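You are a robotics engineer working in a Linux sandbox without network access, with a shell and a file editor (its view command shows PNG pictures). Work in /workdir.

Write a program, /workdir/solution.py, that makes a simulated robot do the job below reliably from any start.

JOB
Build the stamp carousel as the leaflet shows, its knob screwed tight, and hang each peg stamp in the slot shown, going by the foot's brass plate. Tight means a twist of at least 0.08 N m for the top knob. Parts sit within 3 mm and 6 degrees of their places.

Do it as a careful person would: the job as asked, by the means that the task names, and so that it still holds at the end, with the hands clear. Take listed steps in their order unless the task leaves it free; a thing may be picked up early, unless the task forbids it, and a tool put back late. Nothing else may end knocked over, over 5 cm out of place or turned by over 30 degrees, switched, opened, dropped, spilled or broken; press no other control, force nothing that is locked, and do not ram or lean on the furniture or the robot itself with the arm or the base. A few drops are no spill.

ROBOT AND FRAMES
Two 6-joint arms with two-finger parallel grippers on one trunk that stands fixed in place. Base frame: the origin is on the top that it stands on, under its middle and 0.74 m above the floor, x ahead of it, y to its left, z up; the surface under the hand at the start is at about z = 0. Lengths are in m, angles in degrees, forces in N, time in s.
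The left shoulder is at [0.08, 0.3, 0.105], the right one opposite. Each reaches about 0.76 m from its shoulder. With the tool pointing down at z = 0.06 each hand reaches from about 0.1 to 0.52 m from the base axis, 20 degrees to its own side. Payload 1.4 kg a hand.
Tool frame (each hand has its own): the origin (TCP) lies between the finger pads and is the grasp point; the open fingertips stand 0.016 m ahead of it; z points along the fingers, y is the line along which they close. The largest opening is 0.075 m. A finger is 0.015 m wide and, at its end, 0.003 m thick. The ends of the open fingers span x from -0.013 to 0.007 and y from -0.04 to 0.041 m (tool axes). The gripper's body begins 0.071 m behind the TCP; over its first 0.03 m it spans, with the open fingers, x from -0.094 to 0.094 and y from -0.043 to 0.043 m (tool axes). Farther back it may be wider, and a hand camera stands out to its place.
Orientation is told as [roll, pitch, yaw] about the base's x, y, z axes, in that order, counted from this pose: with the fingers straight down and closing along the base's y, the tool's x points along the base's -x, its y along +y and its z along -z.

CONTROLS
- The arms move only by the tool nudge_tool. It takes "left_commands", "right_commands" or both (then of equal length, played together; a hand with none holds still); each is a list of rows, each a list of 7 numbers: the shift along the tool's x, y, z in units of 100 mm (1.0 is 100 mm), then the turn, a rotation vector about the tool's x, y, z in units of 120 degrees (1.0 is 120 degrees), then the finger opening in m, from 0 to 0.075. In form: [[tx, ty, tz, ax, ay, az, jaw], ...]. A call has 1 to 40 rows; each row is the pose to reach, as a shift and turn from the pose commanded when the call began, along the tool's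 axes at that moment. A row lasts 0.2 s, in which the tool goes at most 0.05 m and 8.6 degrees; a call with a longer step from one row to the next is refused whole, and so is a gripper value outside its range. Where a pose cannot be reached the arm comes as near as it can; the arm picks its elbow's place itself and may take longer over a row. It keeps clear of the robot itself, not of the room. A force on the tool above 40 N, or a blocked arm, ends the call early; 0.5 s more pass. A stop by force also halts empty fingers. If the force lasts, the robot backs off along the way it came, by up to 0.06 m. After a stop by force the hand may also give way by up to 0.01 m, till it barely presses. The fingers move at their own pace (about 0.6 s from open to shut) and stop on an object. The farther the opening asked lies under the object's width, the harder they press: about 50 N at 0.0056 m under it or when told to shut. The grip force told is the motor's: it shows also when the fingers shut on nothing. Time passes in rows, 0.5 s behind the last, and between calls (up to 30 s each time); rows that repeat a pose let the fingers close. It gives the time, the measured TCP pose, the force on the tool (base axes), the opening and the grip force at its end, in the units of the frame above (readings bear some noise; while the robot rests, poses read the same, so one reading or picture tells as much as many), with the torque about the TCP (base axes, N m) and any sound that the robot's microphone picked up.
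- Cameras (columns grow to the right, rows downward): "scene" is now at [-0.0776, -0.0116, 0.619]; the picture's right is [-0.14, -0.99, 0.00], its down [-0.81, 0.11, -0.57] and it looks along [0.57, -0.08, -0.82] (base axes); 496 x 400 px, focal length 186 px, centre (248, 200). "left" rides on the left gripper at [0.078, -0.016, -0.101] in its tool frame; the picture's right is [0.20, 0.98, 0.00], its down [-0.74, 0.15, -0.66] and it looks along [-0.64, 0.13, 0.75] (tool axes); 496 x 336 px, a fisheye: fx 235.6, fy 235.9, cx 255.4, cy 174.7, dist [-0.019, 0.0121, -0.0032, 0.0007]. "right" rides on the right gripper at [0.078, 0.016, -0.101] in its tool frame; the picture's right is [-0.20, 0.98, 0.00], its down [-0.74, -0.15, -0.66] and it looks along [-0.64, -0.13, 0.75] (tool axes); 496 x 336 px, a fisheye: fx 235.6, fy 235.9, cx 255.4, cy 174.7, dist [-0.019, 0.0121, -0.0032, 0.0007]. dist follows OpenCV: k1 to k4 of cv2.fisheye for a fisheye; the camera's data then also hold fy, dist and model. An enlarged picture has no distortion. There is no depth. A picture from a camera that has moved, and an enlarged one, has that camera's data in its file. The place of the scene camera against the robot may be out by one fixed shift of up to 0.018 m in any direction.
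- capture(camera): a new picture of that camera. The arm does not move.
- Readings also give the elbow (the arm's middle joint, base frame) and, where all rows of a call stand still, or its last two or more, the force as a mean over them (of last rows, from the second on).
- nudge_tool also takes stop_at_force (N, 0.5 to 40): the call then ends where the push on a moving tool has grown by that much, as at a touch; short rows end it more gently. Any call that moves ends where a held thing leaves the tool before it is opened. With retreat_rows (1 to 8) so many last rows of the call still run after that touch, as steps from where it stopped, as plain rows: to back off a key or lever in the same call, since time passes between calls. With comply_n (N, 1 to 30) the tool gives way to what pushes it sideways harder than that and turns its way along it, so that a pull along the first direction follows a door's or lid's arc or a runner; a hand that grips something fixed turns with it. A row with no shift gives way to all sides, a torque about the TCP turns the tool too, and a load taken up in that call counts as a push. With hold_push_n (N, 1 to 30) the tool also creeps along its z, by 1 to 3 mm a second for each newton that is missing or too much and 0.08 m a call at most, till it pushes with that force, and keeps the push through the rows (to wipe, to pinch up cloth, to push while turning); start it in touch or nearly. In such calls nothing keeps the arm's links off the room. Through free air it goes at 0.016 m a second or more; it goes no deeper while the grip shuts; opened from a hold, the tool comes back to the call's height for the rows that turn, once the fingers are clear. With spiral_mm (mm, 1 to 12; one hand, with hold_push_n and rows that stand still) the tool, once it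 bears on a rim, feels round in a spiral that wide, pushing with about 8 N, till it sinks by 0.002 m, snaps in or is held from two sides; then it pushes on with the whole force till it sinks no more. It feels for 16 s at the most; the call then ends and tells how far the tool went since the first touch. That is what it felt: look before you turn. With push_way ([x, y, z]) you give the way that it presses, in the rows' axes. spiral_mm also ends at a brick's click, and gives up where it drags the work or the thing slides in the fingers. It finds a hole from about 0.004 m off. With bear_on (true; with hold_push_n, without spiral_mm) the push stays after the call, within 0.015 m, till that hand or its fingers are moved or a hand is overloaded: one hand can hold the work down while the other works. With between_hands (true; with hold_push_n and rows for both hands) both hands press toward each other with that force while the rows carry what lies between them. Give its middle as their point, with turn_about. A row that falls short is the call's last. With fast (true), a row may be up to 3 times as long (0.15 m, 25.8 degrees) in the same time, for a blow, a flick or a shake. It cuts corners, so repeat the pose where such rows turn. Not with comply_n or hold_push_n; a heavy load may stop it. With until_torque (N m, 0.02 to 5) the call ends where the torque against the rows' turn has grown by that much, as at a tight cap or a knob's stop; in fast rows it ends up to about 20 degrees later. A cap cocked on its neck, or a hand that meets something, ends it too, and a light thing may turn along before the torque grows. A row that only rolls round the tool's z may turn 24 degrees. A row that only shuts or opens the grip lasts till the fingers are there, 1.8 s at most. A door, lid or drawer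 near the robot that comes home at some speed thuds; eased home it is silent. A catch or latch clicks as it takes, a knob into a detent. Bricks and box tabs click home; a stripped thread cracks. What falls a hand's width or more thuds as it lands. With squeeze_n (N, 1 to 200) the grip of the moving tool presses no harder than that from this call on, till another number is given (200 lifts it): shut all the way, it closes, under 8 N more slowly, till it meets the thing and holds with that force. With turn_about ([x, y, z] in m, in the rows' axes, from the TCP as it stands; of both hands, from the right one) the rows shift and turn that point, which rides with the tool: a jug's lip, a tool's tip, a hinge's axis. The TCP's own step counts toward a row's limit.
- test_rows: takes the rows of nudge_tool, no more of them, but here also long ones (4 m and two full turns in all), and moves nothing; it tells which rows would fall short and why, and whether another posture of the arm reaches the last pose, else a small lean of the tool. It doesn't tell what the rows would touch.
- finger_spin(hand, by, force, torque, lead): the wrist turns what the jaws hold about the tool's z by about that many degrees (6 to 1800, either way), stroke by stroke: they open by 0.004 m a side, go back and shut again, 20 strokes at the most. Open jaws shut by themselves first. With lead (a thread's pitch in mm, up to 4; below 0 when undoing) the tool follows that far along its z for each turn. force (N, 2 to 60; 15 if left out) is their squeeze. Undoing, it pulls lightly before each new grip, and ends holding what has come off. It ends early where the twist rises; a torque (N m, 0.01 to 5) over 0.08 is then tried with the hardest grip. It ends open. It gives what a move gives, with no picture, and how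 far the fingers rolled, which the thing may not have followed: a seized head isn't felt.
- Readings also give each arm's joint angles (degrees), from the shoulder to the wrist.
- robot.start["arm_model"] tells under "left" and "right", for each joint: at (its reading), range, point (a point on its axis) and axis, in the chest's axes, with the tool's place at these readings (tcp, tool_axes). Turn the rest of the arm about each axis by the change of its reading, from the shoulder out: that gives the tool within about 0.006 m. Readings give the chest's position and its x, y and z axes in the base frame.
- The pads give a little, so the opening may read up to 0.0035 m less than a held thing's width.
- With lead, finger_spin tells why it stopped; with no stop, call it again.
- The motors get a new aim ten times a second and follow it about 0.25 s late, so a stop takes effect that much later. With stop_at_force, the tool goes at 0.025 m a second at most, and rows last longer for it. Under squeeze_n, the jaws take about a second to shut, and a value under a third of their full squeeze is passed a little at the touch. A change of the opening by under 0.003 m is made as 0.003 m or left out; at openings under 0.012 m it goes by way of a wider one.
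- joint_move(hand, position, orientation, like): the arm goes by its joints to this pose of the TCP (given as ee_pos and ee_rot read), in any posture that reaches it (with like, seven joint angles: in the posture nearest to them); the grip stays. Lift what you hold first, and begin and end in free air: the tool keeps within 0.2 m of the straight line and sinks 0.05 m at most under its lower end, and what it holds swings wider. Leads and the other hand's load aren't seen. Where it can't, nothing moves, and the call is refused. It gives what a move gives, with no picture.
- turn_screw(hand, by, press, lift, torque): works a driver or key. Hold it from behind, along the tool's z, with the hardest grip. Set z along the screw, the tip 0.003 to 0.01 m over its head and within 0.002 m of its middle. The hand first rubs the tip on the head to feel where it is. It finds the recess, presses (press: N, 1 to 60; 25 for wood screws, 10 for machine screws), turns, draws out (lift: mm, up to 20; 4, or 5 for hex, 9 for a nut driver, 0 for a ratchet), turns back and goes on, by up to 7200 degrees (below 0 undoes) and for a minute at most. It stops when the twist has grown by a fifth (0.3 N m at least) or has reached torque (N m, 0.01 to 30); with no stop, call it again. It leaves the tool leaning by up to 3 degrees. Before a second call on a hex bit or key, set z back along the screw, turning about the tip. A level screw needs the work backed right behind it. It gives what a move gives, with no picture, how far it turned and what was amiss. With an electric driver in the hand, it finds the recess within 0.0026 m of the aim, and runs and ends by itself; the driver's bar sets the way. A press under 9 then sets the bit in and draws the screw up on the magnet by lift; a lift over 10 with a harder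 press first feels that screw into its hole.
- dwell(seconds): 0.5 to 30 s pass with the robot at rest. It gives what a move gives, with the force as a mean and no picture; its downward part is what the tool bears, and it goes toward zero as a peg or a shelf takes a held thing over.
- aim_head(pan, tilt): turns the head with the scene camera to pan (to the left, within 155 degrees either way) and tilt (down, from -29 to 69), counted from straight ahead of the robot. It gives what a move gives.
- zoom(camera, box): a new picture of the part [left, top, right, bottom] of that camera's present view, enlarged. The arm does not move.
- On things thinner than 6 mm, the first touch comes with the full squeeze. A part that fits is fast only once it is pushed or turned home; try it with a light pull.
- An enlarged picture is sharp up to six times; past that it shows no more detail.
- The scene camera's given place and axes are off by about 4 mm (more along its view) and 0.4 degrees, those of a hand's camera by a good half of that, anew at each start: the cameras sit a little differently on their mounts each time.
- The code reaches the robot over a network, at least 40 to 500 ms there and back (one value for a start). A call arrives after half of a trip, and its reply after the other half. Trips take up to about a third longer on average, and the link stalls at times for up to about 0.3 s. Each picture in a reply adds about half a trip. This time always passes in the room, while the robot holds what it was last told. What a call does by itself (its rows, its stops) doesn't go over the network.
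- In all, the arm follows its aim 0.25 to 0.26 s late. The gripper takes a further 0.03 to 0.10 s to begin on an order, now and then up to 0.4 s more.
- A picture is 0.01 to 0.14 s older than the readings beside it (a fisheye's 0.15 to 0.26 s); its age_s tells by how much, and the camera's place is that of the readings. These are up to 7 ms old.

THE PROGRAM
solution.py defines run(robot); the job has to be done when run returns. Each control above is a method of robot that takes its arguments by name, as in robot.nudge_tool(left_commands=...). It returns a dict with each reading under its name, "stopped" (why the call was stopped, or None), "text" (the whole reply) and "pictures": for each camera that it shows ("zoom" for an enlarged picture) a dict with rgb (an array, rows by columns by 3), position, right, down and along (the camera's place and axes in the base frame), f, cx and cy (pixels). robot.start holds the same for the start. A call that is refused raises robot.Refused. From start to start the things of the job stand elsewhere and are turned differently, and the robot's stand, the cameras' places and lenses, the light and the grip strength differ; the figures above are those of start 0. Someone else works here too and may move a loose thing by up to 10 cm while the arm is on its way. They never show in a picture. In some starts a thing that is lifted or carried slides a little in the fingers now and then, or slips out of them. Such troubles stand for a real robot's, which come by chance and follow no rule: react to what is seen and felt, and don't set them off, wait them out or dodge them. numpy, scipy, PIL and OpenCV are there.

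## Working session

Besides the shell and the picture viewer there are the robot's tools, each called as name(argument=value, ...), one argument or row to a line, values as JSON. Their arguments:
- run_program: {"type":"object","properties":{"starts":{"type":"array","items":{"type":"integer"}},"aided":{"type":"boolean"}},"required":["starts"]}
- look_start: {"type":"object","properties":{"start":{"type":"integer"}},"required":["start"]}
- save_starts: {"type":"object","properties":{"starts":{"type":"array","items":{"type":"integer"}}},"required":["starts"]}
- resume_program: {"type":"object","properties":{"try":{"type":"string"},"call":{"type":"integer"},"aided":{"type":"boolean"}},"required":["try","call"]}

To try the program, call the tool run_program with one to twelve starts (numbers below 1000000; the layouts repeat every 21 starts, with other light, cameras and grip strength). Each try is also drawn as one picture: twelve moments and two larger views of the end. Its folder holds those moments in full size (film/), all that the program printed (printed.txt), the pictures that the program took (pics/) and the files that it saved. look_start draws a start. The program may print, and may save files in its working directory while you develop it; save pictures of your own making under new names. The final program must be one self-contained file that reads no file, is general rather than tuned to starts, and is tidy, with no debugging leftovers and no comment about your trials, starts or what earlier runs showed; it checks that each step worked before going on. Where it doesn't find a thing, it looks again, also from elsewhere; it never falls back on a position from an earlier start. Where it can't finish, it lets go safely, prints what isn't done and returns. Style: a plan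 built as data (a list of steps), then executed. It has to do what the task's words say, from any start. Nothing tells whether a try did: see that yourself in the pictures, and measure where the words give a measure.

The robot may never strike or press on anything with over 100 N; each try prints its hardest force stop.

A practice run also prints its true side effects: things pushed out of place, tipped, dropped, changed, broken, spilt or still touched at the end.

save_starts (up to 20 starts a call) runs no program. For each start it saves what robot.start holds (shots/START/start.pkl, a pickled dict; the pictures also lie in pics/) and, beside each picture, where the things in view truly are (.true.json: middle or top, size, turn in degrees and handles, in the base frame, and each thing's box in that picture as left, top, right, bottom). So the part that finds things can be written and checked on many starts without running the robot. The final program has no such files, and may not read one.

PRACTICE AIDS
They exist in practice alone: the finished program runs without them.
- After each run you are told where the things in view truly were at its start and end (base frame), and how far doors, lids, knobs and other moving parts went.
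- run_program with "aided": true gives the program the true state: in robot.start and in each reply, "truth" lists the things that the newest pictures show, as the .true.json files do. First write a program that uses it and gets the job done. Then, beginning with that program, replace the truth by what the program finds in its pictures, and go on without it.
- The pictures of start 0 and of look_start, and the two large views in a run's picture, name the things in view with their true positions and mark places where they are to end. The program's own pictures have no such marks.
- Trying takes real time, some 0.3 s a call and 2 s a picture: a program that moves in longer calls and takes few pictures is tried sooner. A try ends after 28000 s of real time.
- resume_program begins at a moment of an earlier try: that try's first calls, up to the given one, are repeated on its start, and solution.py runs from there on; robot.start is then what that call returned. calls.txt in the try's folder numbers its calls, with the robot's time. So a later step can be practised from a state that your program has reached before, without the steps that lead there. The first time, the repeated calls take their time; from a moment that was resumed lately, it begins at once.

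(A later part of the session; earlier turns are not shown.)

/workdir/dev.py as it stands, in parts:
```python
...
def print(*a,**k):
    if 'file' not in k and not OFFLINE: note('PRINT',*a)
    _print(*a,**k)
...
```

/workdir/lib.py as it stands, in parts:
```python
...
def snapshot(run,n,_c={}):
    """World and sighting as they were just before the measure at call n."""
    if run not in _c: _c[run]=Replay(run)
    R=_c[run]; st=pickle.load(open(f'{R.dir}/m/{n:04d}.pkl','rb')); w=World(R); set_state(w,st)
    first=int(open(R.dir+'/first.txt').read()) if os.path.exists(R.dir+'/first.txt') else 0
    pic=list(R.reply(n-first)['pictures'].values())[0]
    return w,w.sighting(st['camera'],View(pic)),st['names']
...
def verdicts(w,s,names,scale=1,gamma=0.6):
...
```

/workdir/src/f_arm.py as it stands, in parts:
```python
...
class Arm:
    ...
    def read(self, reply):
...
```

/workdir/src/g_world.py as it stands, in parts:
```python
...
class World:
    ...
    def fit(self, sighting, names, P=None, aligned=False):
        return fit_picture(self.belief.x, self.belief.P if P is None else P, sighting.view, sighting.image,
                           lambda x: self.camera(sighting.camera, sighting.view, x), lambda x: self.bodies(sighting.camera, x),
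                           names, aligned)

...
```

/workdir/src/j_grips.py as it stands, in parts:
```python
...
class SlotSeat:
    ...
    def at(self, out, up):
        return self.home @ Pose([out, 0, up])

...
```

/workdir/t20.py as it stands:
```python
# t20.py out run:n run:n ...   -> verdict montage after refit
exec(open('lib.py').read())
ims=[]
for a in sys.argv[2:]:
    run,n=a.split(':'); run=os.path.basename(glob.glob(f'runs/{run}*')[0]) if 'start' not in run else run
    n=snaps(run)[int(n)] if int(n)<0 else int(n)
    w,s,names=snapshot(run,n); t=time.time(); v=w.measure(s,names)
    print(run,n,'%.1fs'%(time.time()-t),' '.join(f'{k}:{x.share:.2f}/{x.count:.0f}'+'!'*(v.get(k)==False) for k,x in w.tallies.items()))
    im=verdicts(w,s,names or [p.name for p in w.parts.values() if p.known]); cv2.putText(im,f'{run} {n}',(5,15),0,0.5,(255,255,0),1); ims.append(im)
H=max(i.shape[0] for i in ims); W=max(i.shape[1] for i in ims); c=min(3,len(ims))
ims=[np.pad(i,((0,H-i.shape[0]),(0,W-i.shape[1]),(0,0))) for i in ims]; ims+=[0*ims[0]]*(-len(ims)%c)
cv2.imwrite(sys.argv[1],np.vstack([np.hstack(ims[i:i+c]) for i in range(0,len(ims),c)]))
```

```bash
cd /workdir
for s in 1 0 2 3; do echo "--- $s"; grep -v "^[0-9]* move\|^[0-9]* see" runs/015_start$s/dev.txt | grep -v "^find scene red" | cut -c1-170 | uniq | grep -v "^=====" | sed 's/CHECKPOINT/CK/' | awk '/^CK/{printf "   ck%s",$2; next}{printf "\n%s",$0}'; done
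```

```text
--- 1

find scene foot:0.93 lwheel:1.00 swheel:0.98 red:0.98 orange:1.00 yellow:1.00 green:1.00 teal:0.97 blue:1.00 purple:1.00 pink:1.00 brown:1.00 black:0.98 white:0.95 grey:0   ck39
DONE the lower collar off [-0.1 -0.   0.4] [ 0.2 -0.4  0. ] wheel  calls 24 real 29 cpu 1   ck64
DONE the lower sleeve off [0.4 0.3 0.9] [-0.5 -0.4  0. ] wheel  calls 23 real 29 cpu 2   ck88
DONE the large wheel off [-0.3 -0.3 -0.3] [0.1 0.2 0.3] wheel [0.1 0.2 0.3] calls 29 real 33 cpu 3   ck118
DONE the upper sleeve off [0. 0. 0.] [0. 0. 0.] wheel [0.  0.  0.4] calls 23 real 28 cpu 2   ck142
DONE the small wheel off [ 0.1 -0.5  0.7] [ 0.2  0.1 -0.2] wheel [ 0.2  0.1 -0.2] calls 23 real 25 cpu 3   ck166
PRINT the upper collar: collar1 is not in the fingers
find scene collar1:1.00
DONE the upper collar off [ 0.1  0.3 -0.1] [0.1 0.1 0. ] wheel [ 0.1  0.1 -0.1] calls 44 real 40 cpu 3   ck211--- 0

find scene foot:0.92 lwheel:0.99 swheel:0.98 red:1.00 orange:1.00 yellow:1.00 green:1.00 teal:1.00 blue:0.98 purple:0.98 pink:1.00 brown:1.00 black:1.00 white:0.98 grey:0   ck39
DONE the lower collar off [-0.2  0.1 -0.7] [-0.  -0.4  0. ] wheel  calls 22 real 27 cpu 1   ck62
DONE the lower sleeve off [ 0.1 -0.2  0.6] [-0.4 -0.5  0. ] wheel  calls 22 real 28 cpu 2   ck85
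DONE the large wheel off [-0.2  0.1 -0.1] [-0.   0.2  0.1] wheel [-0.   0.2  0.1] calls 30 real 34 cpu 3   ck116
DONE the large green stamp off [-0.5  0.1  0.4] [ 0.5  0.6 -0. ] wheel [ 0.3 -0.6  0.6] calls 21 real 28 cpu 2   ck138
DONE the large teal stamp off [-1.3 -0.   0.2] [0.1 0.9 0. ] wheel [-0.1 -2.   0.1] calls 25 real 34 cpu 3   ck164
DONE the large blue stamp off [ 0.5 -0.   0.6] [-0. -0.  0.] wheel [ 0.2 -2.2 -0.2] calls 21 real 23 cpu 2   ck186
DONE the large red stamp off [ 0.4 -0.   0.3] [-0. -0. -0.] wheel [ 0.2 -0.6  0.4] calls 21 real 29 cpu 2   ck208
DONE the large orange stamp off [-0.9 -0.9  0.3] [-0.5  0.4  0. ] wheel [-0.  -0.2  0.6] calls 21 real 29 cpu 3   ck230
DONE the large yellow stamp off [-0.6 -0.3  0.4] [-0.3  0.7 -0. ] wheel [0.3 0.  0.4] calls 20 real 27 cpu 2   ck251
DONE the large purple stamp off [0.4 0.5 0.6] [ 0.   0.2 -0. ] wheel [-0.1 -0.2  0.1] calls 20 real 25 cpu 2   ck272
DONE the large pink stamp off [ 0.1 -0.6  0.5] [-0.   0.4  0. ] wheel [ 0.1 -0.5  0.4] calls 20 real 24 cpu 2   ck293
DONE the upper sleeve off [0. 0. 0.] [0. 0. 0.] wheel [ 0.1 -0.1  0.4] calls 21 real 31 cpu 3   ck315
DONE the small wheel off [0.5 0.2 0.7] [-0.1  0.3  0. ] wheel [-0.1  0.3  0. ] calls 25 real 38 cpu 4   ck341
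DONE the small white stamp off [ 1.1 -0.6  0. ] [ 0.  -1.7  0. ] wheel [-0.1  0.1 -0.2] calls 22 real 32 cpu 4   ck364
PRINT the small brown stamp: brown is not seen in the fingers
DONE the small brown stamp off [ 0.2 -0.6 -0.4] [-0.   0.4  0. ] wheel [-0.4 -0.1 -3.1] calls 36 real 71 cpu 6   ck401
PRINT the small black stamp: black is not seen in its slot
DONE the small black stamp off [0. 0. 0.] [0. 0. 0.] wheel [-0.4  0.  -2.8] calls 20 real 29 cpu 4   ck422
DONE the small grey stamp off [-0.4 -0.4 -0.3] [-0.1  0.6  0. ] wheel [-0.1  0.2 -2. ] calls 22 real 44 cpu 4   ck445
DONE the upper collar off [-0.3  0.6 -0.3] [0.6 0.5 0. ] wheel [ 0.1  0.  -1.6] calls 24 real 30 cpu 2   ck470--- 2

find scene foot:0.84 lwheel:1.00 swheel:0.98 red:0.98 orange:1.00 yellow:1.00 green:0.98 teal:0.99 blue:1.00 purple:0.98 pink:1.00 brown:1.00 black:1.00 white:0.98 grey:0   ck39
DONE the lower collar off [-0.1  0.3 -0.3] [ 0.1 -0.4  0. ] wheel  calls 26 real 28 cpu 1   ck66
PRINT the lower sleeve: sleeve1 has slipped out of the fingers
PRINT the lower sleeve: a pose is out of reach
find scene sleeve1:1.00
DONE the lower sleeve off [-0.1 -0.3  0.9] [-0.4 -0.3  0. ] wheel  calls 37 real 40 cpu 3   ck104
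DONE the large wheel off [-0.5 -0.1 -0.2] [ 0.1  0.1 -0. ] wheel [ 0.1  0.1 -0. ] calls 28 real 35 cpu 3   ck133
DONE the large green stamp off [-0.3  0.   0.3] [ 0.  -0.8  0. ] wheel [-0.2 -0.3  0.5] calls 26 real 32 cpu 3   ck160
DONE the large red stamp off [0.6 0.6 0.2] [-0.  -0.3  0. ] wheel [ 0.1 -0.1  0. ] calls 20 real 24 cpu 2   ck181
DONE the large teal stamp off [-1.  -0.3  0.3] [-0.4 -0.  -0. ] wheel [-0.1 -0.  -0.3] calls 24 real 29 cpu 2   ck206
DONE the large blue stamp off [ 0.4 -0.   0.6] [-0.1  0.1 -0. ] wheel [ 0.1 -0.2 -0.3] calls 21 real 22 cpu 2   ck228
DONE the large purple stamp off [ 0.4 -0.2  0.6] [-0.1  0.2 -0. ] wheel [ 1.7 -1.2 -0.3] calls 20 real 25 cpu 3   ck249
DONE the large orange stamp off [-0.8  0.2  0.3] [-0.4  0.4  0. ] wheel [ 0.3  0.1 -0.1] calls 20 real 25 cpu 2   ck270
PRINT the large yellow stamp: a pose is out of reach
PRINT the large yellow stamp: there is no way to set yellow aside
FAILED the large yellow stamp   ck281
PRINT the large pink stamp: there is no way to set yellow aside
FAILED the large pink stamp   ck282--- 3

find scene foot:0.86 lwheel:1.00 swheel:0.98 red:0.98 orange:1.00 yellow:1.00 green:1.00 teal:0.98 blue:1.00 purple:1.00 pink:1.00 brown:1.00 black:1.00 white:0.98 grey:1   ck39
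DONE the lower collar off [-0.3  0.3  0.2] [ 0.  -0.4  0. ] wheel  calls 22 real 29 cpu 1   ck62
DONE the lower sleeve off [ 0.4 -0.   0.2] [-0.4 -0.5  0. ] wheel  calls 23 real 29 cpu 2   ck86
DONE the large wheel off [-0.4 -0.1 -0.3] [-0.   0.1 -0.1] wheel [-0.   0.1 -0.1] calls 30 real 42 cpu 4   ck117
DONE the large purple stamp off [0.2 0.1 0.2] [-0.  -0.6 -0. ] wheel [ 0.7  0.3 -0.5] calls 22 real 27 cpu 2   ck140
DONE the large green stamp off [-0.7 -0.1  0.5] [0.  0.1 0. ] wheel [ 0.3  0.3 -0.1] calls 21 real 26 cpu 2   ck162
DONE the large teal stamp off [-1.6 -0.5  0.4] [ 0.1  0.1 -0. ] wheel [ 0.6 -0.6 -0.1] calls 23 real 30 cpu 2   ck186
DONE the large orange stamp off [-1.4  0.7  0.4] [-0.   0.3 -0. ] wheel [ 0.4  0.  -1. ] calls 20 real 28 cpu 2   ck207
DONE the large blue stamp off [ 0.4 -0.   0.6] [ 0.1 -0.2 -0. ] wheel [ 0.7 -1.2 -0.9] calls 20 real 30 cpu 2   ck228
DONE the large red stamp off [-1.7 -0.2  0.3] [ 0.3  9.  -0. ] wheel [0.  0.1 0.3] calls 22 real 31 cpu 3   ck251
DONE the large pink stamp off [ 0.7 -0.9  0.3] [-0.7  1.3 -0. ] wheel [ 0.4 -1.2  0.2] calls 21 real 31 cpu 4   ck273
DONE the large yellow stamp off [-0.5 -0.7  0.1] [-0.8  0.6  0. ] wheel [-0.2  0.4  0.6] calls 23 real 31 cpu 2   ck297
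DONE the upper sleeve off [0. 0. 0.] [0. 0. 0.] wheel [0.1 0.2 0.4] calls 21 real 31 cpu 3   ck319
DONE the small wheel off [0.1 0.3 0.7] [-0.1  0.2  0.2] wheel [-0.1  0.2  0.2] calls 27 real 38 cpu 3   ck347
DONE the small white stamp off [ 0.7 -0.1  0.1] [ 0.1 -1.7  0. ] wheel [-0.   0.1 -0.4] calls 24 real 33 cpu 4   ck372
PRINT the small brown stamp: brown is not seen in the fingers
PRINT the small brown stamp: a pose is out of reach
DONE the small brown stamp off [0. 0. 0.] [0. 0. 0.] wheel [-0.3  0.2 -1.7] calls 46 real 96 cpu 8   ck419
PRINT the small grey stamp: there is no clear way
PRINT the small grey stamp: there is no clear way
PRINT the small grey stamp: there is no clear way
PRINT the small grey stamp: there is no clear way
PRINT the small grey stamp: there is no clear way
PRINT the small grey stamp: there is no clear way
FAILED the small grey stamp   ck420
PRINT the small black stamp: black is not seen in its slot
DONE the small black stamp off [0. 0. 0.] [0. 0. 0.] wheel [-0.2 -0.  -5.7] calls 20 real 35 cpu 4   ck441
```

View /workdir/runs/015_start0/film.png

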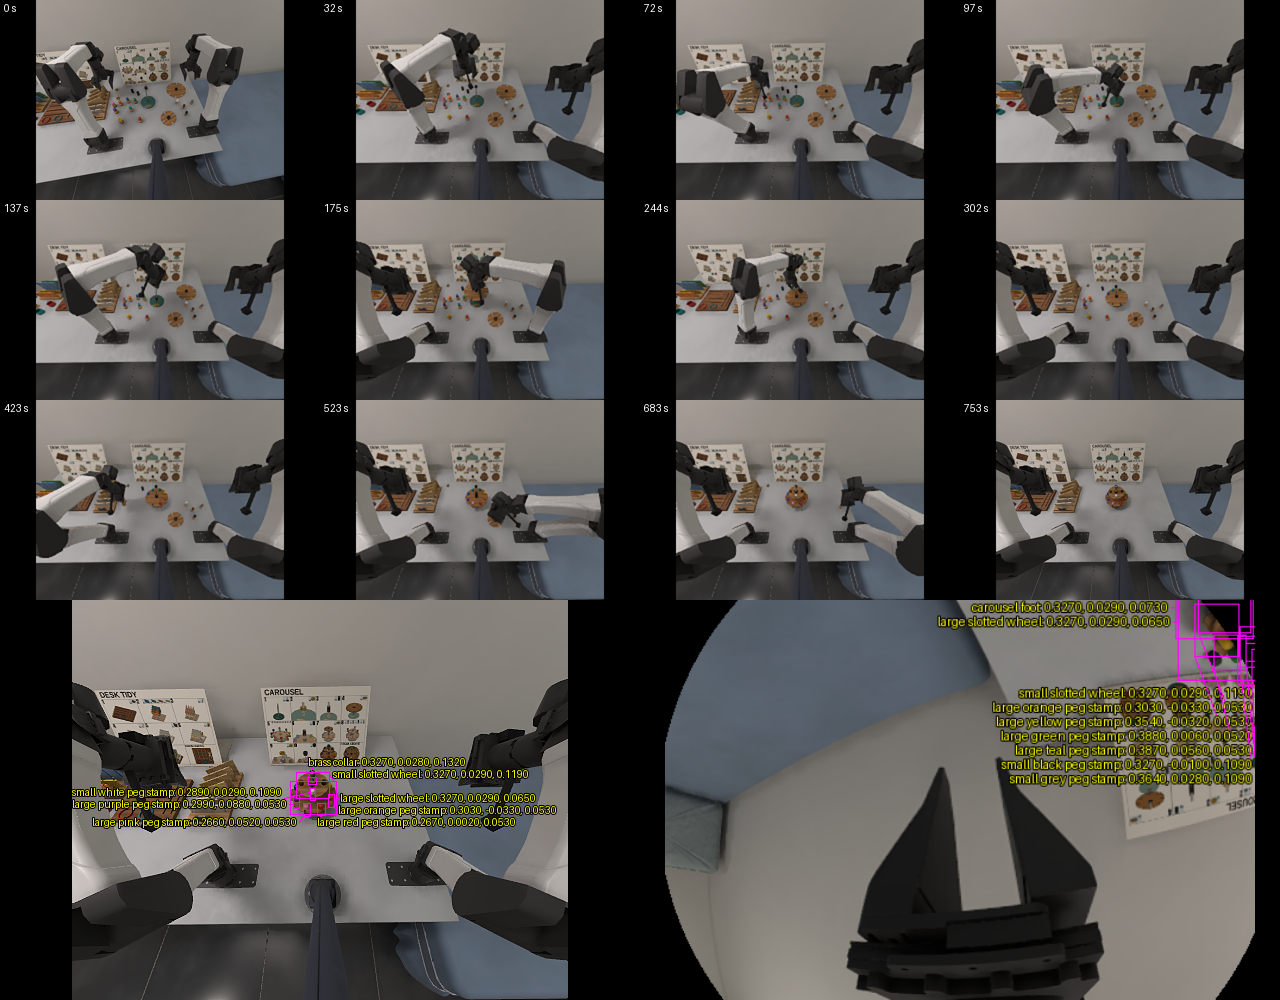

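```bash
cd /workdir && cat > lg.sh <<'EOF'
#!/bin/bash
# lg.sh run from to
awk -v a=$2 -v b=$3 '/^[0-9]+ /{n=$1} n>=a && n<=b' runs/$1/dev.txt | sed 's/ T=\[[^]]*\]//; s/  */ /g; s/\[ /[/g' | cut -c1-${4:-210}
EOF
chmod +x lg.sh; echo S1; ./lg.sh 015_start1 167 176; echo S2; ./lg.sh 015_start2 67 84; echo; ./lg.sh 015_start2 271 282; echo S3;  ./lg.sh 015_start3 229 251
```

```text
S1
167 move left 18 t=245.4 at=[476.4 221.3 77.3] miss=[2.5 1.1 0.5 0.3 -0. -0.1] w=40.6 F=[0.5, 0.9, 0.3] 
168 see left full n=26 low= dtool=[0.6 -0. 0.7 -0. -0.1 -0. ]
169 move left 8 t=247.8 at=[479.8 221.9 36.2] miss=[-1. 2. -2. 0. 0. -0.2] w=40.6 F=[0.6, 0.8, 0.4] 
170 see left zoom n=113 low= dtool=[-0.5 0.1 1.1 -0.1 0.1 0. ]
171 move left 5 t=249.6 at=[479.4 223.9 18.7] miss=[-0.7 -1.1 -0.5 0.1 -0.1 -0.4] w=40.6 F=[-0.1, 0.8, 0.6] 
172 move left 3 t=252.2 at=[479.7 224.1 18. ] miss=[-0.6 -0.8 0.3 0. 0.1 -0. ] w=0.0 F=[-0.3, -0.1, 0.0] 
173 move left 3 t=253.6 at=[479.7 223.9 18. ] miss=[-0.6 -0.6 0.3 0. 0.1 -0. ] w=40.6 F=[0.2, 0.9, -0.4] 
PRINT the upper collar: collar1 is not in the fingers
174 move left 10 t=256.2 at=[478.9 224. 74.6] miss=[-0.1 -1.3 2.6 -0. -0.1 0.1] w=40.6 F=[0.0, -0.2, -0.8] 
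175 move left 17 t=260.2 at=[221.1 358.8 253.2] miss=[-1.1 1.2 -3.7 -0. 0.3 -0.2] w=40.6 F=[-1.2, -0.2, -0.1] 
S2
67 move left 13 t=101.1 at=[434.9 44. 79.7] miss=[1.7 -0.3 0.7 0. 0.1 -0. ] w=35.0 F=[1.7, -0.6, -0.5] 
68 see left full n=225 low= dtool=[1.1 1.2 -0.3 0.1 0.1 0.1]
69 move left 6 t=103.0 at=[436. 43.8 57.4] miss=[0.3 -0.1 -1. 0.1 -0.1 -0.1] w=35.0 F=[0.3, 0.3, 0.1] 
70 see left zoom n=180 low= dtool=[1.1 -0.8 -0.6 -0.1 -0. -0.1]
71 move left 4 t=104.5 at=[436.7 43. 41.1] miss=[-0.6 0.9 -0.6 -0. 0. 0. ] w=35.0 F=[-0.7, 1.1, -0.3] 
72 move left 3 t=106.5 at=[436.5 43.5 40.5] miss=[-0.2 -0. 0.3 -0. 0. -0.1] w=19.8 F=[0.6, 0.5, 2.5] 
73 move left 6 t=108.2 at=[436.8 42.9 79.2] miss=[-0.6 0.6 1.5 -0.1 -0.1 0.1] w=19.8 F=[-0.3, 0.3, -0.9] 
75 move left 14 t=111.1 at=[401.3 28.5 211.6] miss=[-56.7 -14.6 -9. 0.1 0. -8.7] w=0.0 F=[-1.2, 2.8, 0.1] stopped in row 8 (left hand): the held thing left the tool; the commanded pose is now the measured one [
PRINT the lower sleeve: sleeve1 has slipped out of the fingers
PRINT the lower sleeve: a pose is out of reach
76 move left 17 t=116.7 at=[220.8 361.1 251.1] miss=[-0.9 -1.1 -1.1 -0.3 -0.1 -0.3] w=0.0 F=[0.6, 0.4, 0.5] 
82 see scene zoom n=1028 low=
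find scene sleeve1:1.00
===== sleeve1 left tilt 28 spin 330 cost 4.2 at [440.9 42.4 0. ] out [0. 0. 0.]
83 move left 18 t=122.6 at=[434.1 44.3 80.5] miss=[1.8 1. -0. -0. -0.2 0.3] w=36.0 F=[-0.7, 1.0, 0.3] 
84 see left full n=230 low= dtool=[-0.6 -0.6 0.1 0.1 0.1 -0.1]

271 move left 24 t=387.1 at=[255.9 285.6 94.7] miss=[0.6 -0. -0.4 0.2 0. 0.5] w=34.7 F=[0.3, -0.1, 0.8] 
272 see left full n=174 low= dtool=[0.2 -0.5 0.6 -0.5 -0.3 0.2]
273 move left 6 t=389.1 at=[256.3 285.8 68.5] miss=[0.7 0.5 0.3 0.2 -0. 0.4] w=34.7 F=[-0.2, 0.3, 0.4] 
274 see left zoom n=200 low= dtool=[0.8 -0.7 -0.7 -0.1 -0.2 -0.1]
275 move left 4 t=390.6 at=[256.8 285.6 53. ] miss=[0.1 0.7 -0. 0.2 -0.1 0.1] w=34.7 F=[-0.8, 0.7, -0.4] 
276 move left 3 t=392.6 at=[257.5 286. 52.9] miss=[-0.7 0.4 0.1 -0. 0. -0.2] w=18.8 F=[-0.5, 0.2, -0.1] 
277 move left 6 t=394.3 at=[258.3 285.9 92. ] miss=[-1.1 0.3 0.9 0. -0. 0. ] w=18.8 F=[0.5, 0.1, -0.8] 
278 move left 22 t=399.3 at=[394. -73.5 120.7] miss=[0.7 -0.4 -0.1 -0.2 -0. -0.6] w=18.5 F=[0.9, -1.4, 0.3] 
279 see left full n=170 low=knob:0.56/6 dtool=[-0.3 -0.1 -0.9 0.3 -0.1 -0.1] held yellow 0.98/27 off=[-0.9 -0.3 -0.1 0. -1.7 -0. ] onfoot=[-36.6 92.8 67.2] lean=[0.7 -1.3] sd=1.0
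280 see left zoom n=175 low= dtool=[-0. 0. 0.1 0. -0. 0. ] held yellow 0.98/97 off=[-1.5 -0.2 -0. -0. -2.6 0.1] onfoot=[-36.9 93.3 67.4] lean=[1.1 -2.1] sd=0.7
PRINT the large yellow stamp: a pose is out of reach
PRINT the large yellow stamp: a pose is out of reach
PRINT the large yellow stamp: there is no way to set yellow aside
PRINT the large yellow stamp: there is no way to set yellow aside
PRINT the large yellow stamp: there is no way to set yellow aside
PRINT the large yellow stamp: there is no way to set yellow aside
FAILED the large yellow stamp
CHECKPOINT 281 the large yellow stamp
PRINT the large pink stamp: there is no way to set yellow aside
PRINT the large pink stamp: there is no way to set yellow aside
PRINT the large pink stamp: there is no way to set yellow aside
PRINT the large pink stamp: there is no way to set yellow aside
PRINT the large pink stamp: there is no way to set yellow aside
PRINT the large pink stamp: there is no way to set yellow aside
FAILED the large pink stamp
CHECKPOINT 282 the large pink stamp
S3
229 move left 18 t=405.8 at=[220. 360.4 248.6] miss=[-0.5 -0.7 1. -0.1 0.1 0.2] w=28.6 F=[-0.7, -0.3, 0.4] 
230 move right 23 t=411.3 at=[159.9 106.1 94. ] miss=[1.7 0.5 -1.1 -0.2 0.1 -0.1] w=35.0 F=[-0.7, -0.1, -0.5] 
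231 see right full n=208 low= dtool=[0.9 -2.1 -3.6 -0.7 -0.1 0.2]
232 move right 6 t=413.9 at=[160.9 105.7 71.4] miss=[1.6 0.9 -1.7 -0. 0.2 -0.1] w=35.0 F=[0.1, 0.0, 0.4] 
233 see right zoom n=128 low= dtool=[0.6 -0. -1.6 0.1 -0.2 0. ]
234 move right 4 t=416.1 at=[161.1 106.1 53.2] miss=[0.2 0.7 0.5 -0.1 -0.1 0.1] w=35.0 F=[-1.1, -0.7, 0.1] 
235 move right 3 t=418.4 at=[161. 106.7 52.9] miss=[0.1 -0.1 0.8 0. -0.1 0.1] w=18.9 F=[0.0, -0.3, -0.3] 
236 move right 6 t=420.4 at=[160.5 106.3 92.1] miss=[0.2 0.6 1.8 0.1 -0. -0.1] w=18.9 F=[0.0, -0.3, -0.6] 
237 move right 12 t=423.7 at=[238.2 -0.4 122.8] miss=[-0.1 -0.7 1.1 0. -0.3 -0.3] w=18.9 F=[-0.6, 0.4, 0.8] 
238 see right full n=203 low=foot:0.63/24 dtool=[0.2 -0.1 -1. -0.1 -0.1 -0.2] held red 1.00/18 off=[-0.5 0.9 -0.2 -0.7 2.6 0.4] onfoot=[94. 36. 69.2] lean=[-4.2 -1.1] sd=0.9
239 see right zoom n=277 low=purple:0.46/12 dtool=[0.1 0. -0.3 0. -0. 0. ] held red 0.85/55 off=[-2.1 0.9 4.4 -1.8 5.1 0.9] onfoot=[90.7 35.6 65.1] lean=[-6.9 -0.9] sd=0.4
240 move right 10 t=428.0 at=[244.4 0.2 92.3] miss=[-0. 0.8 -0.5 0.2 0.2 0.4] w=18.9 F=[-0.9, -1.2, 0.0] 
241 see right zoom n=250 low=red:0.64/75 dtool=[-0.3 0.3 -0.8 -0. -0. 0.2] held red 0.64/75 off=[-2.5 0.9 5.2 -1.8 5.4 0.9] onfoot=[78.7 34.4 35.4] lean=[-1.5 -1.1] sd=0.4
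242 move right 3 t=430.1 at=[243.6 1.5 92.1] miss=[-0.8 -0.1 -0.1 0.1 0. 0. ] w=18.9 F=[1.1, 0.1, 1.0] 
243 move right 5 t=431.9 at=[251.9 5.5 91.8] miss=[1.2 -0.2 0. 0. -0.1 -0.1] w=18.9 F=[-0.5, -1.0, -0.8] 
244 move right 5 t=433.7 at=[261. 7.9 90.3] miss=[0.6 0.7 -0.9 -0.1 -0.1 0. ] w=18.9 F=[-1.3, -0.6, 1.0] 
245 see right zoom n=266 low= dtool=[0.9 -0.5 -0.3 -0.1 -0.1 -0.1] held red 0.79/62 off=[-2.5 0.8 6.3 -1.8 6.2 1.1] onfoot=[60.6 26.6 33. ] lean=[-2.3 -1. ] sd=0.4
246 move right 3 t=435.9 at=[260.3 8.2 87.5] miss=[-0. -0.2 1. -0.1 -0.1 0. ] w=18.9 F=[1.7, 1.0, 0.9] 
247 move right 3 t=437.3 at=[259.8 8.8 85.2] miss=[0.5 -0.8 0.6 -0.2 -0. 0. ] w=18.9 F=[0.0, 0.7, 1.2] 
248 move right 3 t=438.9 at=[259.8 9.2 85.3] miss=[-0.6 -0.3 0.3 -0.1 -0. 0. ] w=28.8 F=[-1.2, -0.3, -0.5] 
249 move right 7 t=441.1 at=[260.6 10.2 125. ] miss=[-1.1 -0.9 0.6 0. 0. -0. ] w=28.8 F=[-1.0, -0.7, -1.3] 
250 see right zoom n=246 low=red:0.60/72 dtool=[0.5 -0.5 -0.6 -0.1 -0.1 -0. ]
DONE the large red stamp off [-1.7 -0.2 0.3] [0.3 9. -0. ] wheel [0. 0.1 0.3] calls 22 real 31 cpu 3
CHECKPOINT 251 the large red stamp
===== pink left tilt 22 spin 0 cost 7.7 at [422.3 276.6 0. ] out [0. 0. 0.]
```

```bash
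cd /workdir && grep "^75 " runs/015_start2/dev.txt | cut -c200-500; python3 t20.py pics/a.png 015_start3:238 015_start3:239 015_start3:241 015_start3:245 015_start3:250 015_start1:170; ./lg.sh 015_start1 183 194
```

```text
 commanded pose is now the measured one ['heard: thud']
015_start3 238 0.2s foot:0.63/24 lwheel:0.96/31 swheel:1.00/29 red:1.00/18 orange:1.00/16 yellow:1.00/17 purple:0.92/8 pink:0.96/13 brown:1.00/16 white:0.85/18 collar2:0.92/7 sleeve1:0.94/12 knob:1.00/9
015_start3 239 0.4s foot:0.74/59 lwheel:0.95/95 red:0.85/55 orange:0.99/61 blue:1.00/16 purple:0.46/12 knob:0.94/16
015_start3 241 0.1s foot:0.81/70 lwheel:0.92/81 red:0.64/75 orange:0.98/61 blue:1.00/7 knob:0.86/5
015_start3 245 0.1s foot:0.90/86 lwheel:0.89/63 red:0.79/62 orange:0.98/76 blue:1.00/9
015_start3 250 0.2s foot:0.74/45 lwheel:0.90/82 red:0.60/72 orange:1.00/83 blue:0.92/8
015_start1 170 0.0s collar1:0.98/115
183 see left full n=26 low= dtool=[0.3 -0.1 0.6 -0. -0. -0. ]
184 move left 7 t=269.0 at=[555.4 183.4 35.2] miss=[-0.8 -0.2 -1.4 0.2 0.2 0.3] w=40.6 F=[0.3, -0.1, 0.4] 
185 see left zoom n=104 low= dtool=[-0.5 0.1 0.3 -0.1 0.1 0. ]
186 move left 5 t=270.8 at=[556.3 182.5 18.4] miss=[-1.5 0.7 -0.6 -0.1 0.5 -0.1] w=40.6 F=[-0.3, 0.9, 2.1] 
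187 move left 3 t=272.0 at=[554.7 183.5 16.3] miss=[0.4 1.1 1.6 -0.2 -0. 0. ] w=40.6 F=[-1.3, 0.5, 0.0] 
188 move left 3 t=273.2 at=[554.7 183.4 16.4] miss=[0.1 -0.2 1.5 -0.2 -0. -0.2] w=40.6 F=[1.0, -0.8, -0.2] 
189 move left 3 t=274.4 at=[555.3 183.6 17.6] miss=[-0.5 -0.4 0.3 -0.2 -0. -0.2] w=40.6 F=[-1.0, 0.4, 0.1] 
190 move left 3 t=276.4 at=[554.8 183.7 18.1] miss=[0.2 -0.3 -0.3 -0. -0.2 -0. ] w=24.4 F=[0.0, -0.2, 0.4] 
191 move left 6 t=278.2 at=[554.3 184.5 55.9] miss=[0.5 -0.8 2.1 -0. -0.4 -0.1] w=24.4 F=[1.4, 0.1, -1.1] 
192 move left 17 t=282.3 at=[326.5 33.3 178.9] miss=[-0.8 0.5 1. -0. -0.1 0. ] w=24.4 F=[0.7, 0.5, -1.0] 
193 see left full n=149 low= dtool=[-0.9 -0.6 -0.8 0.2 0.1 -0.3] held collar1 0.92/17 off=[0.1 0. 0.4 -0.1 -0.7 0.1] onfoot=[0.1 1.2 159.6] lean=[0.4 -0.2] sd=1.1
194 see left zoom n=239 low= dtool=[0. -0.2 -0. 0. -0. -0. ] held collar1 0.99/63 off=[0.2 -0.1 0.1 0.2 0.5 -0.1] onfoot=[0.3 1.3 159.8] lean=[-0.5 0.5] sd=0.5
```

View /workdir/pics/a.png

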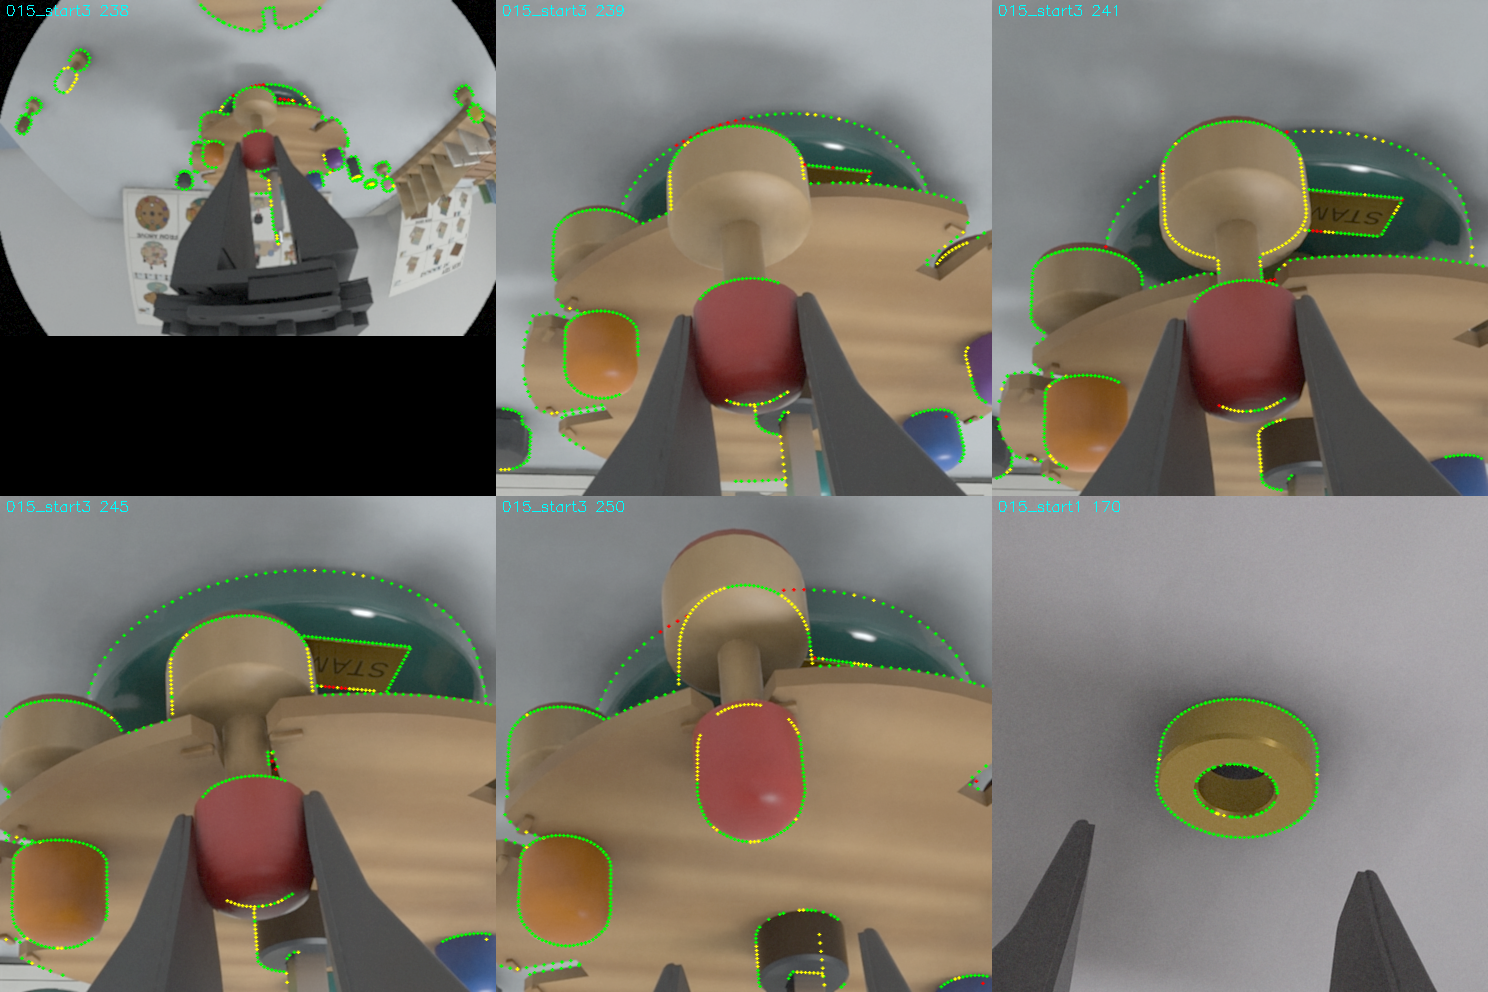

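```bash
cd /workdir && cat > t21.py <<'EOF'
exec(open('lib.py').read())
ims=[]
for a in sys.argv[2:]:
    run,n=a.split(':'); w,s,names=snapshot(run,int(n)); held=[p for p in w.parts.values() if p.held]
    names=[p.name for p in w.parts.values() if p.known]
    im0=verdicts(w,s,names)
    x,P,t=w.fit(s,names); before=w.belief.x.copy(); w.belief.x=x
    print(a,[(p.name,before[w.belief.at[p.name]]*U,x[w.belief.at[p.name]]*U,np.sqrt(np.diag(w.belief.P))[w.belief.at[p.name]]*U,round(t[p.name].share,2),round(t[p.name].count)) for p in held if p.name in t])
    im=verdicts(w,s,names); cv2.putText(im,a,(5,15),0,0.5,(255,255,0),1); ims.append(im)
H=max(i.shape[0] for i in ims); W=max(i.shape[1] for i in ims); c=min(3,len(ims))
ims=[np.pad(i,((0,H-i.shape[0]),(0,W-i.shape[1]),(0,0))) for i in ims]; ims+=[0*ims[0]]*(-len(ims)%c)
cv2.imwrite(sys.argv[1],np.vstack([np.hstack(ims[i:i+c]) for i in range(0,len(ims),c)]))
EOF
./lg.sh 015_start0 373 386 230 | grep -v move; ./lg.sh 015_start0 410 422 230| grep -v move; ./lg.sh 015_start3 380 441 230| grep -v move
```

```text
373 see right full n=122 low= dtool=[-0.4 0.3 -0.3 -0.4 -0.1 -0.1] held brown 0.98/22 off=[0.4 -0.1 -1.5 -0.1 1.1 -0. ] onfoot=[1.1 -66. 127.8] lean=[0. -1.8] sd=1.0
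374 see right zoom n=138 low= dtool=[-0.1 -0.1 0.3 -0. 0. 0. ] held brown 0.93/76 off=[-0.5 -0.1 -1.1 -0.1 0.2 -0.2] onfoot=[1.1 -66.7 128.2] lean=[0. -1.] sd=0.5
376 see right zoom n=160 low=white:0.36/18 dtool=[0.4 -0.2 -0.2 0. 0.1 -0. ] held brown 0.66/29 off=[-0.9 -0.1 -1. -0.1 0. -0.1] onfoot=[0.6 -58.2 92.3] lean=[-0.2 0.5] sd=0.5
379 see right zoom n=132 low=foot:0.48/10,brown:0.33/14!,white:0.22/40! dtool=[0.1 0.4 -0.1 -0.2 0. -0.2] held brown 0.33/14 off=[-0.8 -0.1 -1. -0.1 0. -0.1] onfoot=[-0. -39. 92.] lean=[0.3 0.6] sd=1.0
380 see right full n=135 low= dtool=[0.1 -0.4 0.1 -0.1 -0.2 0.1] held brown 0.00/0 off=[-0.8 -0.1 -1. -0.1 0. -0.1] onfoot=[-0.5 -38.4 92.1] lean=[0.4 0.5] sd=4.1
381 see right zoom n=131 low=foot:0.51/10,white:0.32/29! dtool=[0. 0.1 -0. 0. 0. -0. ] held brown 0.24/6 off=[-0.8 -0.1 -1. -0.1 0. -0.1] onfoot=[-0.6 -38.5 92. ] lean=[0.4 0.5] sd=4.1
PRINT the small brown stamp: brown is not seen in the fingers
384 see right full n=115 low= dtool=[0.3 -0.1 -0.4 -0.2 -0.1 0.1] held brown 0.94/22 off=[0.9 0.1 -3. -0.3 0.8 -0.1] onfoot=[-0.6 -65.5 129. ] lean=[0.1 -0.5] sd=1.4
385 see right zoom n=118 low= dtool=[-0.1 -0.1 0.1 -0. -0. 0. ] held brown 0.91/73 off=[-0.5 0.1 -1.5 0.2 0.1 0.7] onfoot=[-0.5 -67.4 128.6] lean=[0.2 0.2] sd=0.5
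410 see right full n=127 low= dtool=[0.4 -0.8 0.6 0. -0.1 -0.2] held black 0.00/0 off=[0. 0. 0. 0. 0. 0.] onfoot=[4.5 71.4 126.7] lean=[-0.1 -0.1] sd=1.3
411 see right zoom n=246 low=white:0.51/18 dtool=[0.3 -0.1 -0.2 0. -0. 0. ] held black 0.96/18 off=[0.1 -0. -0.6 0.1 1.1 -0.1] onfoot=[4.3 71.9 127.1] lean=[-0.2 -1.2] sd=1.0
413 see right zoom n=221 low=white:0.47/17,sleeve2:0.00/8! dtool=[0.4 -0.2 -0.2 -0. 0.1 -0. ] held black 1.00/17 off=[0.7 -0.1 -0.8 0.2 2. -0.1] onfoot=[4.8 59.4 92.5] lean=[-0.6 -0.7] sd=1.0
417 see right zoom n=163 low=lwheel:0.64/24,white:0.41/20 dtool=[0.1 -0.3 0.1 0.1 0.1 0. ] held black 0.97/13 off=[1.5 -0.1 -1.3 0.5 2.8 -0.3] onfoot=[2.8 39.1 91.9] lean=[0.4 -0.3] sd=1.1
421 see right zoom n=235 low=black:0.28/17,white:0.50/20 dtool=[0.3 0.1 -0.3 0.1 -0. -0. ]
PRINT the small black stamp: black is not seen in its slot
DONE the small black stamp off [0. 0. 0.] [0. 0. 0.] wheel [-0.4 0. -2.8] calls 20 real 29 cpu 4
CHECKPOINT 422 the small black stamp
===== grey right tilt 30 spin 350 cost 9.0 at [273.7 -293.2 0. ] out [0. 0. 0.]
381 see right full n=117 low= dtool=[-0.2 0.1 -0.8 -0.5 0.1 -0.2] held brown 0.91/22 off=[1.1 0.4 -0.4 -0.4 0.5 0.2] onfoot=[0. -64.6 122.6] lean=[-0.8 -1.3] sd=1.0
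382 see right zoom n=185 low= dtool=[0. -0.2 0.1 -0.1 -0.1 -0.1] held brown 0.91/76 off=[0.3 0.5 -0.1 -0.4 0.2 0.3] onfoot=[0.1 -65.2 122.9] lean=[-0.8 -1.1] sd=0.5
384 see right zoom n=186 low=foot:0.60/19,white:0.32/19 dtool=[0.2 -0.1 -0. -0.1 0.1 -0.2] held brown 0.69/29 off=[0.3 0.4 -0.1 -0.5 0.2 0.4] onfoot=[-1.5 -56.4 92.6] lean=[-0.2 0.1] sd=0.7
389 see right zoom n=163 low=foot:0.53/11,brown:0.25/13,white:0.21/41! dtool=[0.8 -0.1 0.1 -0.2 -0.1 -0.2] held brown 0.25/13 off=[0.3 0.4 -0.2 -0.5 0.2 0.4] onfoot=[-0.8 -38.9 92.9] lean=[0.1 0.4] sd=1.1
390 see right full n=130 low=white:0.60/19 dtool=[-0. -0.5 0. -0.1 -0.2 0.1] held brown 0.00/0 off=[0.3 0.4 -0.2 -0.5 0.2 0.4] onfoot=[-1.2 -38.3 92.9] lean=[0.3 0.4] sd=4.1
391 see right zoom n=162 low=foot:0.65/14,brown:0.35/11,white:0.31/35! dtool=[0. 0. 0. 0. 0. -0.] held brown 0.35/11 off=[0.3 0.4 -0.2 -0.5 0.2 0.4] onfoot=[-1.2 -38.3 93. ] lean=[0.2 0.4] sd=4.1
PRINT the small brown stamp: brown is not seen in the fingers
394 see right full n=113 low= dtool=[0.2 -0.2 -0.4 -0.1 0. -0.1] held brown 0.97/23 off=[1.7 0.4 -1.7 -0.4 1.2 -0. ] onfoot=[-1.8 -66.8 128.2] lean=[0.4 -0.5] sd=1.4
395 see right zoom n=154 low= dtool=[-0. -0.2 0.2 -0. -0. -0. ] held brown 0.89/74 off=[0.1 0.3 -0. -0.2 0.3 0.5] onfoot=[-2. -68.9 127.7] lean=[0.3 0.3] sd=0.5
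397 see right zoom n=210 low=white:0.32/23 dtool=[-0. 0.4 -0.4 -0.1 0.2 -0.1] held brown 0.68/30 off=[0.1 0.4 0.2 -0.1 0.2 0.7] onfoot=[0.4 -57.4 91. ] lean=[-0.1 0.1] sd=0.5
401 see right zoom n=176 low=brown:0.18/11,white:0.29/33! dtool=[-0.3 0.3 0.1 -0. 0.1 -0.1] held brown 0.18/11 off=[0. 0.4 0.2 -0.1 0.2 0.7] onfoot=[-0.6 -38.9 92. ] lean=[-0.5 0.5] sd=0.9
402 see right full n=131 low=white:0.61/19 dtool=[0.2 -0.3 -0. -0.1 -0.2 0.2] held brown 0.00/0 off=[0.1 0.4 0.2 -0.1 0.2 0.7] onfoot=[-1. -38.5 91.9] lean=[-0.3 0.4] sd=4.1
403 see right zoom n=192 low=brown:0.09/8,white:0.29/32! dtool=[-0.1 0. -0. -0. -0.1 0. ] held brown 0.09/8 off=[0.1 0.4 0.2 -0.1 0.2 0.7] onfoot=[-1. -38.5 91.9] lean=[-0.2 0.3] sd=4.1
PRINT the small brown stamp: brown is not seen in the fingers
406 see right full n=114 low= dtool=[0.3 -0.4 -0.7 -0.2 -0. 0.1] held brown 0.95/22 off=[2. 0.4 -2.4 0.3 0.7 0. ] onfoot=[-2.5 -65.1 128.4] lean=[0.8 -0.1] sd=1.4
407 see right zoom n=158 low= dtool=[0. -0.1 0.2 -0.1 -0. -0.1] held brown 0.88/74 off=[0.2 0.3 -0.1 -0.5 0.3 0. ] onfoot=[-2.7 -67.6 127.5] lean=[0.2 0.2] sd=0.5
409 see right zoom n=205 low=white:0.41/21 dtool=[0.4 0.1 0.1 -0.2 -0.2 0.1] held brown 0.70/28 off=[-0.2 0.3 0.1 -0.3 0.1 0.1] onfoot=[-2. -56.4 92.4] lean=[0. 0.2] sd=0.5
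413 see right zoom n=172 low=brown:0.35/13,white:0.29/30! dtool=[-0.4 -0. 0.1 -0.2 -0.1 0. ] held brown 0.35/13 off=[-0.2 0.3 0.2 -0.3 0.1 0.1] onfoot=[-1.3 -38.3 91.8] lean=[-0.2 0.3] sd=1.0
414 see right full n=120 low= dtool=[-0.1 -0.1 0. 0. 0.1 -0. ] held brown 0.00/0 off=[-0.2 0.3 0.2 -0.3 0.1 0.1] onfoot=[-1.1 -38.3 91.9] lean=[-0.3 0.3] sd=4.1
415 see right zoom n=197 low=brown:0.51/12,white:0.30/31! dtool=[-0. 0.1 -0.1 -0. -0. 0. ] held brown 0.51/12 off=[1.2 0.5 1.4 0.3 -9.6 -0. ] onfoot=[-1. -37.8 90. ] lean=[0.8 9.9] sd=2.7
PRINT the small brown stamp: a pose is out of reach
DONE the small brown stamp off [0. 0. 0.] [0. 0. 0.] wheel [-0.3 0.2 -1.7] calls 46 real 96 cpu 8
CHECKPOINT 419 the small brown stamp
===== grey right tilt 30 spin 330 cost 9.8 at [164.3 -246.5 0. ] out [0. 0. 0.]
PRINT the small grey stamp: there is no clear way
===== grey right tilt 30 spin 330 cost 9.8 at [164.3 -246.5 0. ] out [0. 0. 0.]
PRINT the small grey stamp: there is no clear way
===== grey right tilt 30 spin 330 cost 9.8 at [164.3 -246.5 0. ] out [0. 0. 0.]
PRINT the small grey stamp: there is no clear way
===== grey right tilt 30 spin 330 cost 9.8 at [164.3 -246.5 0. ] out [0. 0. 0.]
PRINT the small grey stamp: there is no clear way
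===== grey right tilt 30 spin 330 cost 9.8 at [164.3 -246.5 0. ] out [0. 0. 0.]
PRINT the small grey stamp: there is no clear way
===== grey right tilt 30 spin 330 cost 9.8 at [164.3 -246.5 0. ] out [0. 0. 0.]
PRINT the small grey stamp: there is no clear way
FAILED the small grey stamp
CHECKPOINT 420 the small grey stamp
===== black right tilt 30 spin 330 cost 8.5 at [207.4 -312.5 0. ] out [0. 0. 0.]
422 see right full n=40 low= dtool=[0.8 1.6 -0. 0.6 -0.7 -0.2]
424 see right zoom n=125 low= dtool=[-0.2 1.5 -0.3 0.2 -0. -0.1]
429 see right full n=140 low=white:0.58/8 dtool=[0. -0.2 1.2 -0. -0.1 0.1] held black 0.00/0 off=[0. 0. 0. 0. 0. 0.] onfoot=[0.4 72.7 127.1] lean=[0.1 -0.3] sd=1.3
430 see right zoom n=284 low=red:0.55/15 dtool=[-0.1 0.1 0.2 -0.1 -0. -0.1] held black 1.00/15 off=[-0.5 -0.2 -0. -0.1 -0.6 0.1] onfoot=[0.3 72.4 127.5] lean=[-0. 0.2] sd=1.0
432 see right zoom n=265 low=red:0.46/13,pink:0.59/20,brown:0.60/7 dtool=[1. -0.6 -0. -0. -0. -0.1] held black 0.95/13 off=[-0.4 -0.2 -0.4 0.4 -1.2 -0.2] onfoot=[3.6 58.7 93.3] lean=[0.4 0.8] sd=1.1
435 see right zoom n=170 low=red:0.15/9,pink:0.30/14!,brown:0.55/7 dtool=[0.2 -0.3 0.1 -0. 0. 0. ] held black 0.91/11 off=[0.7 -0.3 0.7 0.4 2.9 -0.2] onfoot=[2.9 38.9 89.8] lean=[-0.4 -3.6] sd=1.1
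440 see right zoom n=262 low=red:0.37/13,pink:0.43/9,black:0.07/9 dtool=[-0.1 -0. 0.4 -0.1 -0.1 0. ]
PRINT the small black stamp: black is not seen in its slot
DONE the small black stamp off [0. 0. 0.] [0. 0. 0.] wheel [-0.2 -0. -5.7] calls 20 real 35 cpu 4
CHECKPOINT 441 the small black stamp
```

```bash
cd /workdir && python3 t21.py pics/a.png 015_start3:239 015_start0:374 015_start0:376 015_start0:379 015_start0:411 015_start0:413 015_start0:417 015_start0:421 015_start3:440
```

```text
015_start3:239 [('red', array([-0.51,  0.89, -0.19, -0.68,  2.56,  0.39]), array([-2.05,  0.9 ,  4.43, -1.79,  5.12,  0.95]), array([0.9 , 0.25, 1.16, 0.77, 2.19, 0.99]), np.float64(0.85), 55)]
015_start0:374 [('brown', array([ 0.44, -0.09, -1.51, -0.07,  1.08, -0.01]), array([-0.47, -0.1 , -1.13, -0.15,  0.22, -0.15]), array([0.9 , 0.24, 1.17, 0.78, 2.2 , 0.96]), np.float64(0.93), 76)]
015_start0:376 [('brown', array([-0.47, -0.1 , -1.13, -0.15,  0.22, -0.15]), array([-0.85, -0.1 , -0.98, -0.13,  0.01, -0.14]), array([0.82, 0.17, 0.88, 0.62, 2.02, 0.92]), np.float64(0.66), 29)]
015_start0:379 [('brown', array([-0.85, -0.1 , -0.98, -0.13,  0.01, -0.14]), array([ 0.47, -0.08,  1.45, -0.01,  2.49, -0.29]), array([0.85, 0.18, 0.91, 0.64, 2.04, 0.95]), np.float64(0.33), 14)]
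015_start0:411 [('black', array([0., 0., 0., 0., 0., 0.]), array([ 0.08, -0.03, -0.57,  0.15,  1.11, -0.08]), array([1.44, 0.51, 1.44, 1.04, 2.83, 1.04]), np.float64(0.96), 18)]
015_start0:413 [('black', array([ 0.08, -0.03, -0.56,  0.15,  1.11, -0.08]), array([ 0.7 , -0.14, -0.78,  0.2 ,  1.98, -0.1 ]), array([1.18, 0.42, 0.98, 0.79, 2.51, 1.03]), np.float64(1.0), 17)]
015_start0:417 [('black', array([ 0.7 , -0.14, -0.77,  0.2 ,  1.98, -0.1 ]), array([ 1.47, -0.11, -1.28,  0.55,  2.8 , -0.33]), array([1.23, 0.42, 0.98, 0.8 , 2.58, 1.06]), np.float64(0.97), 13)]
015_start0:421 []
015_start3:440 []
```

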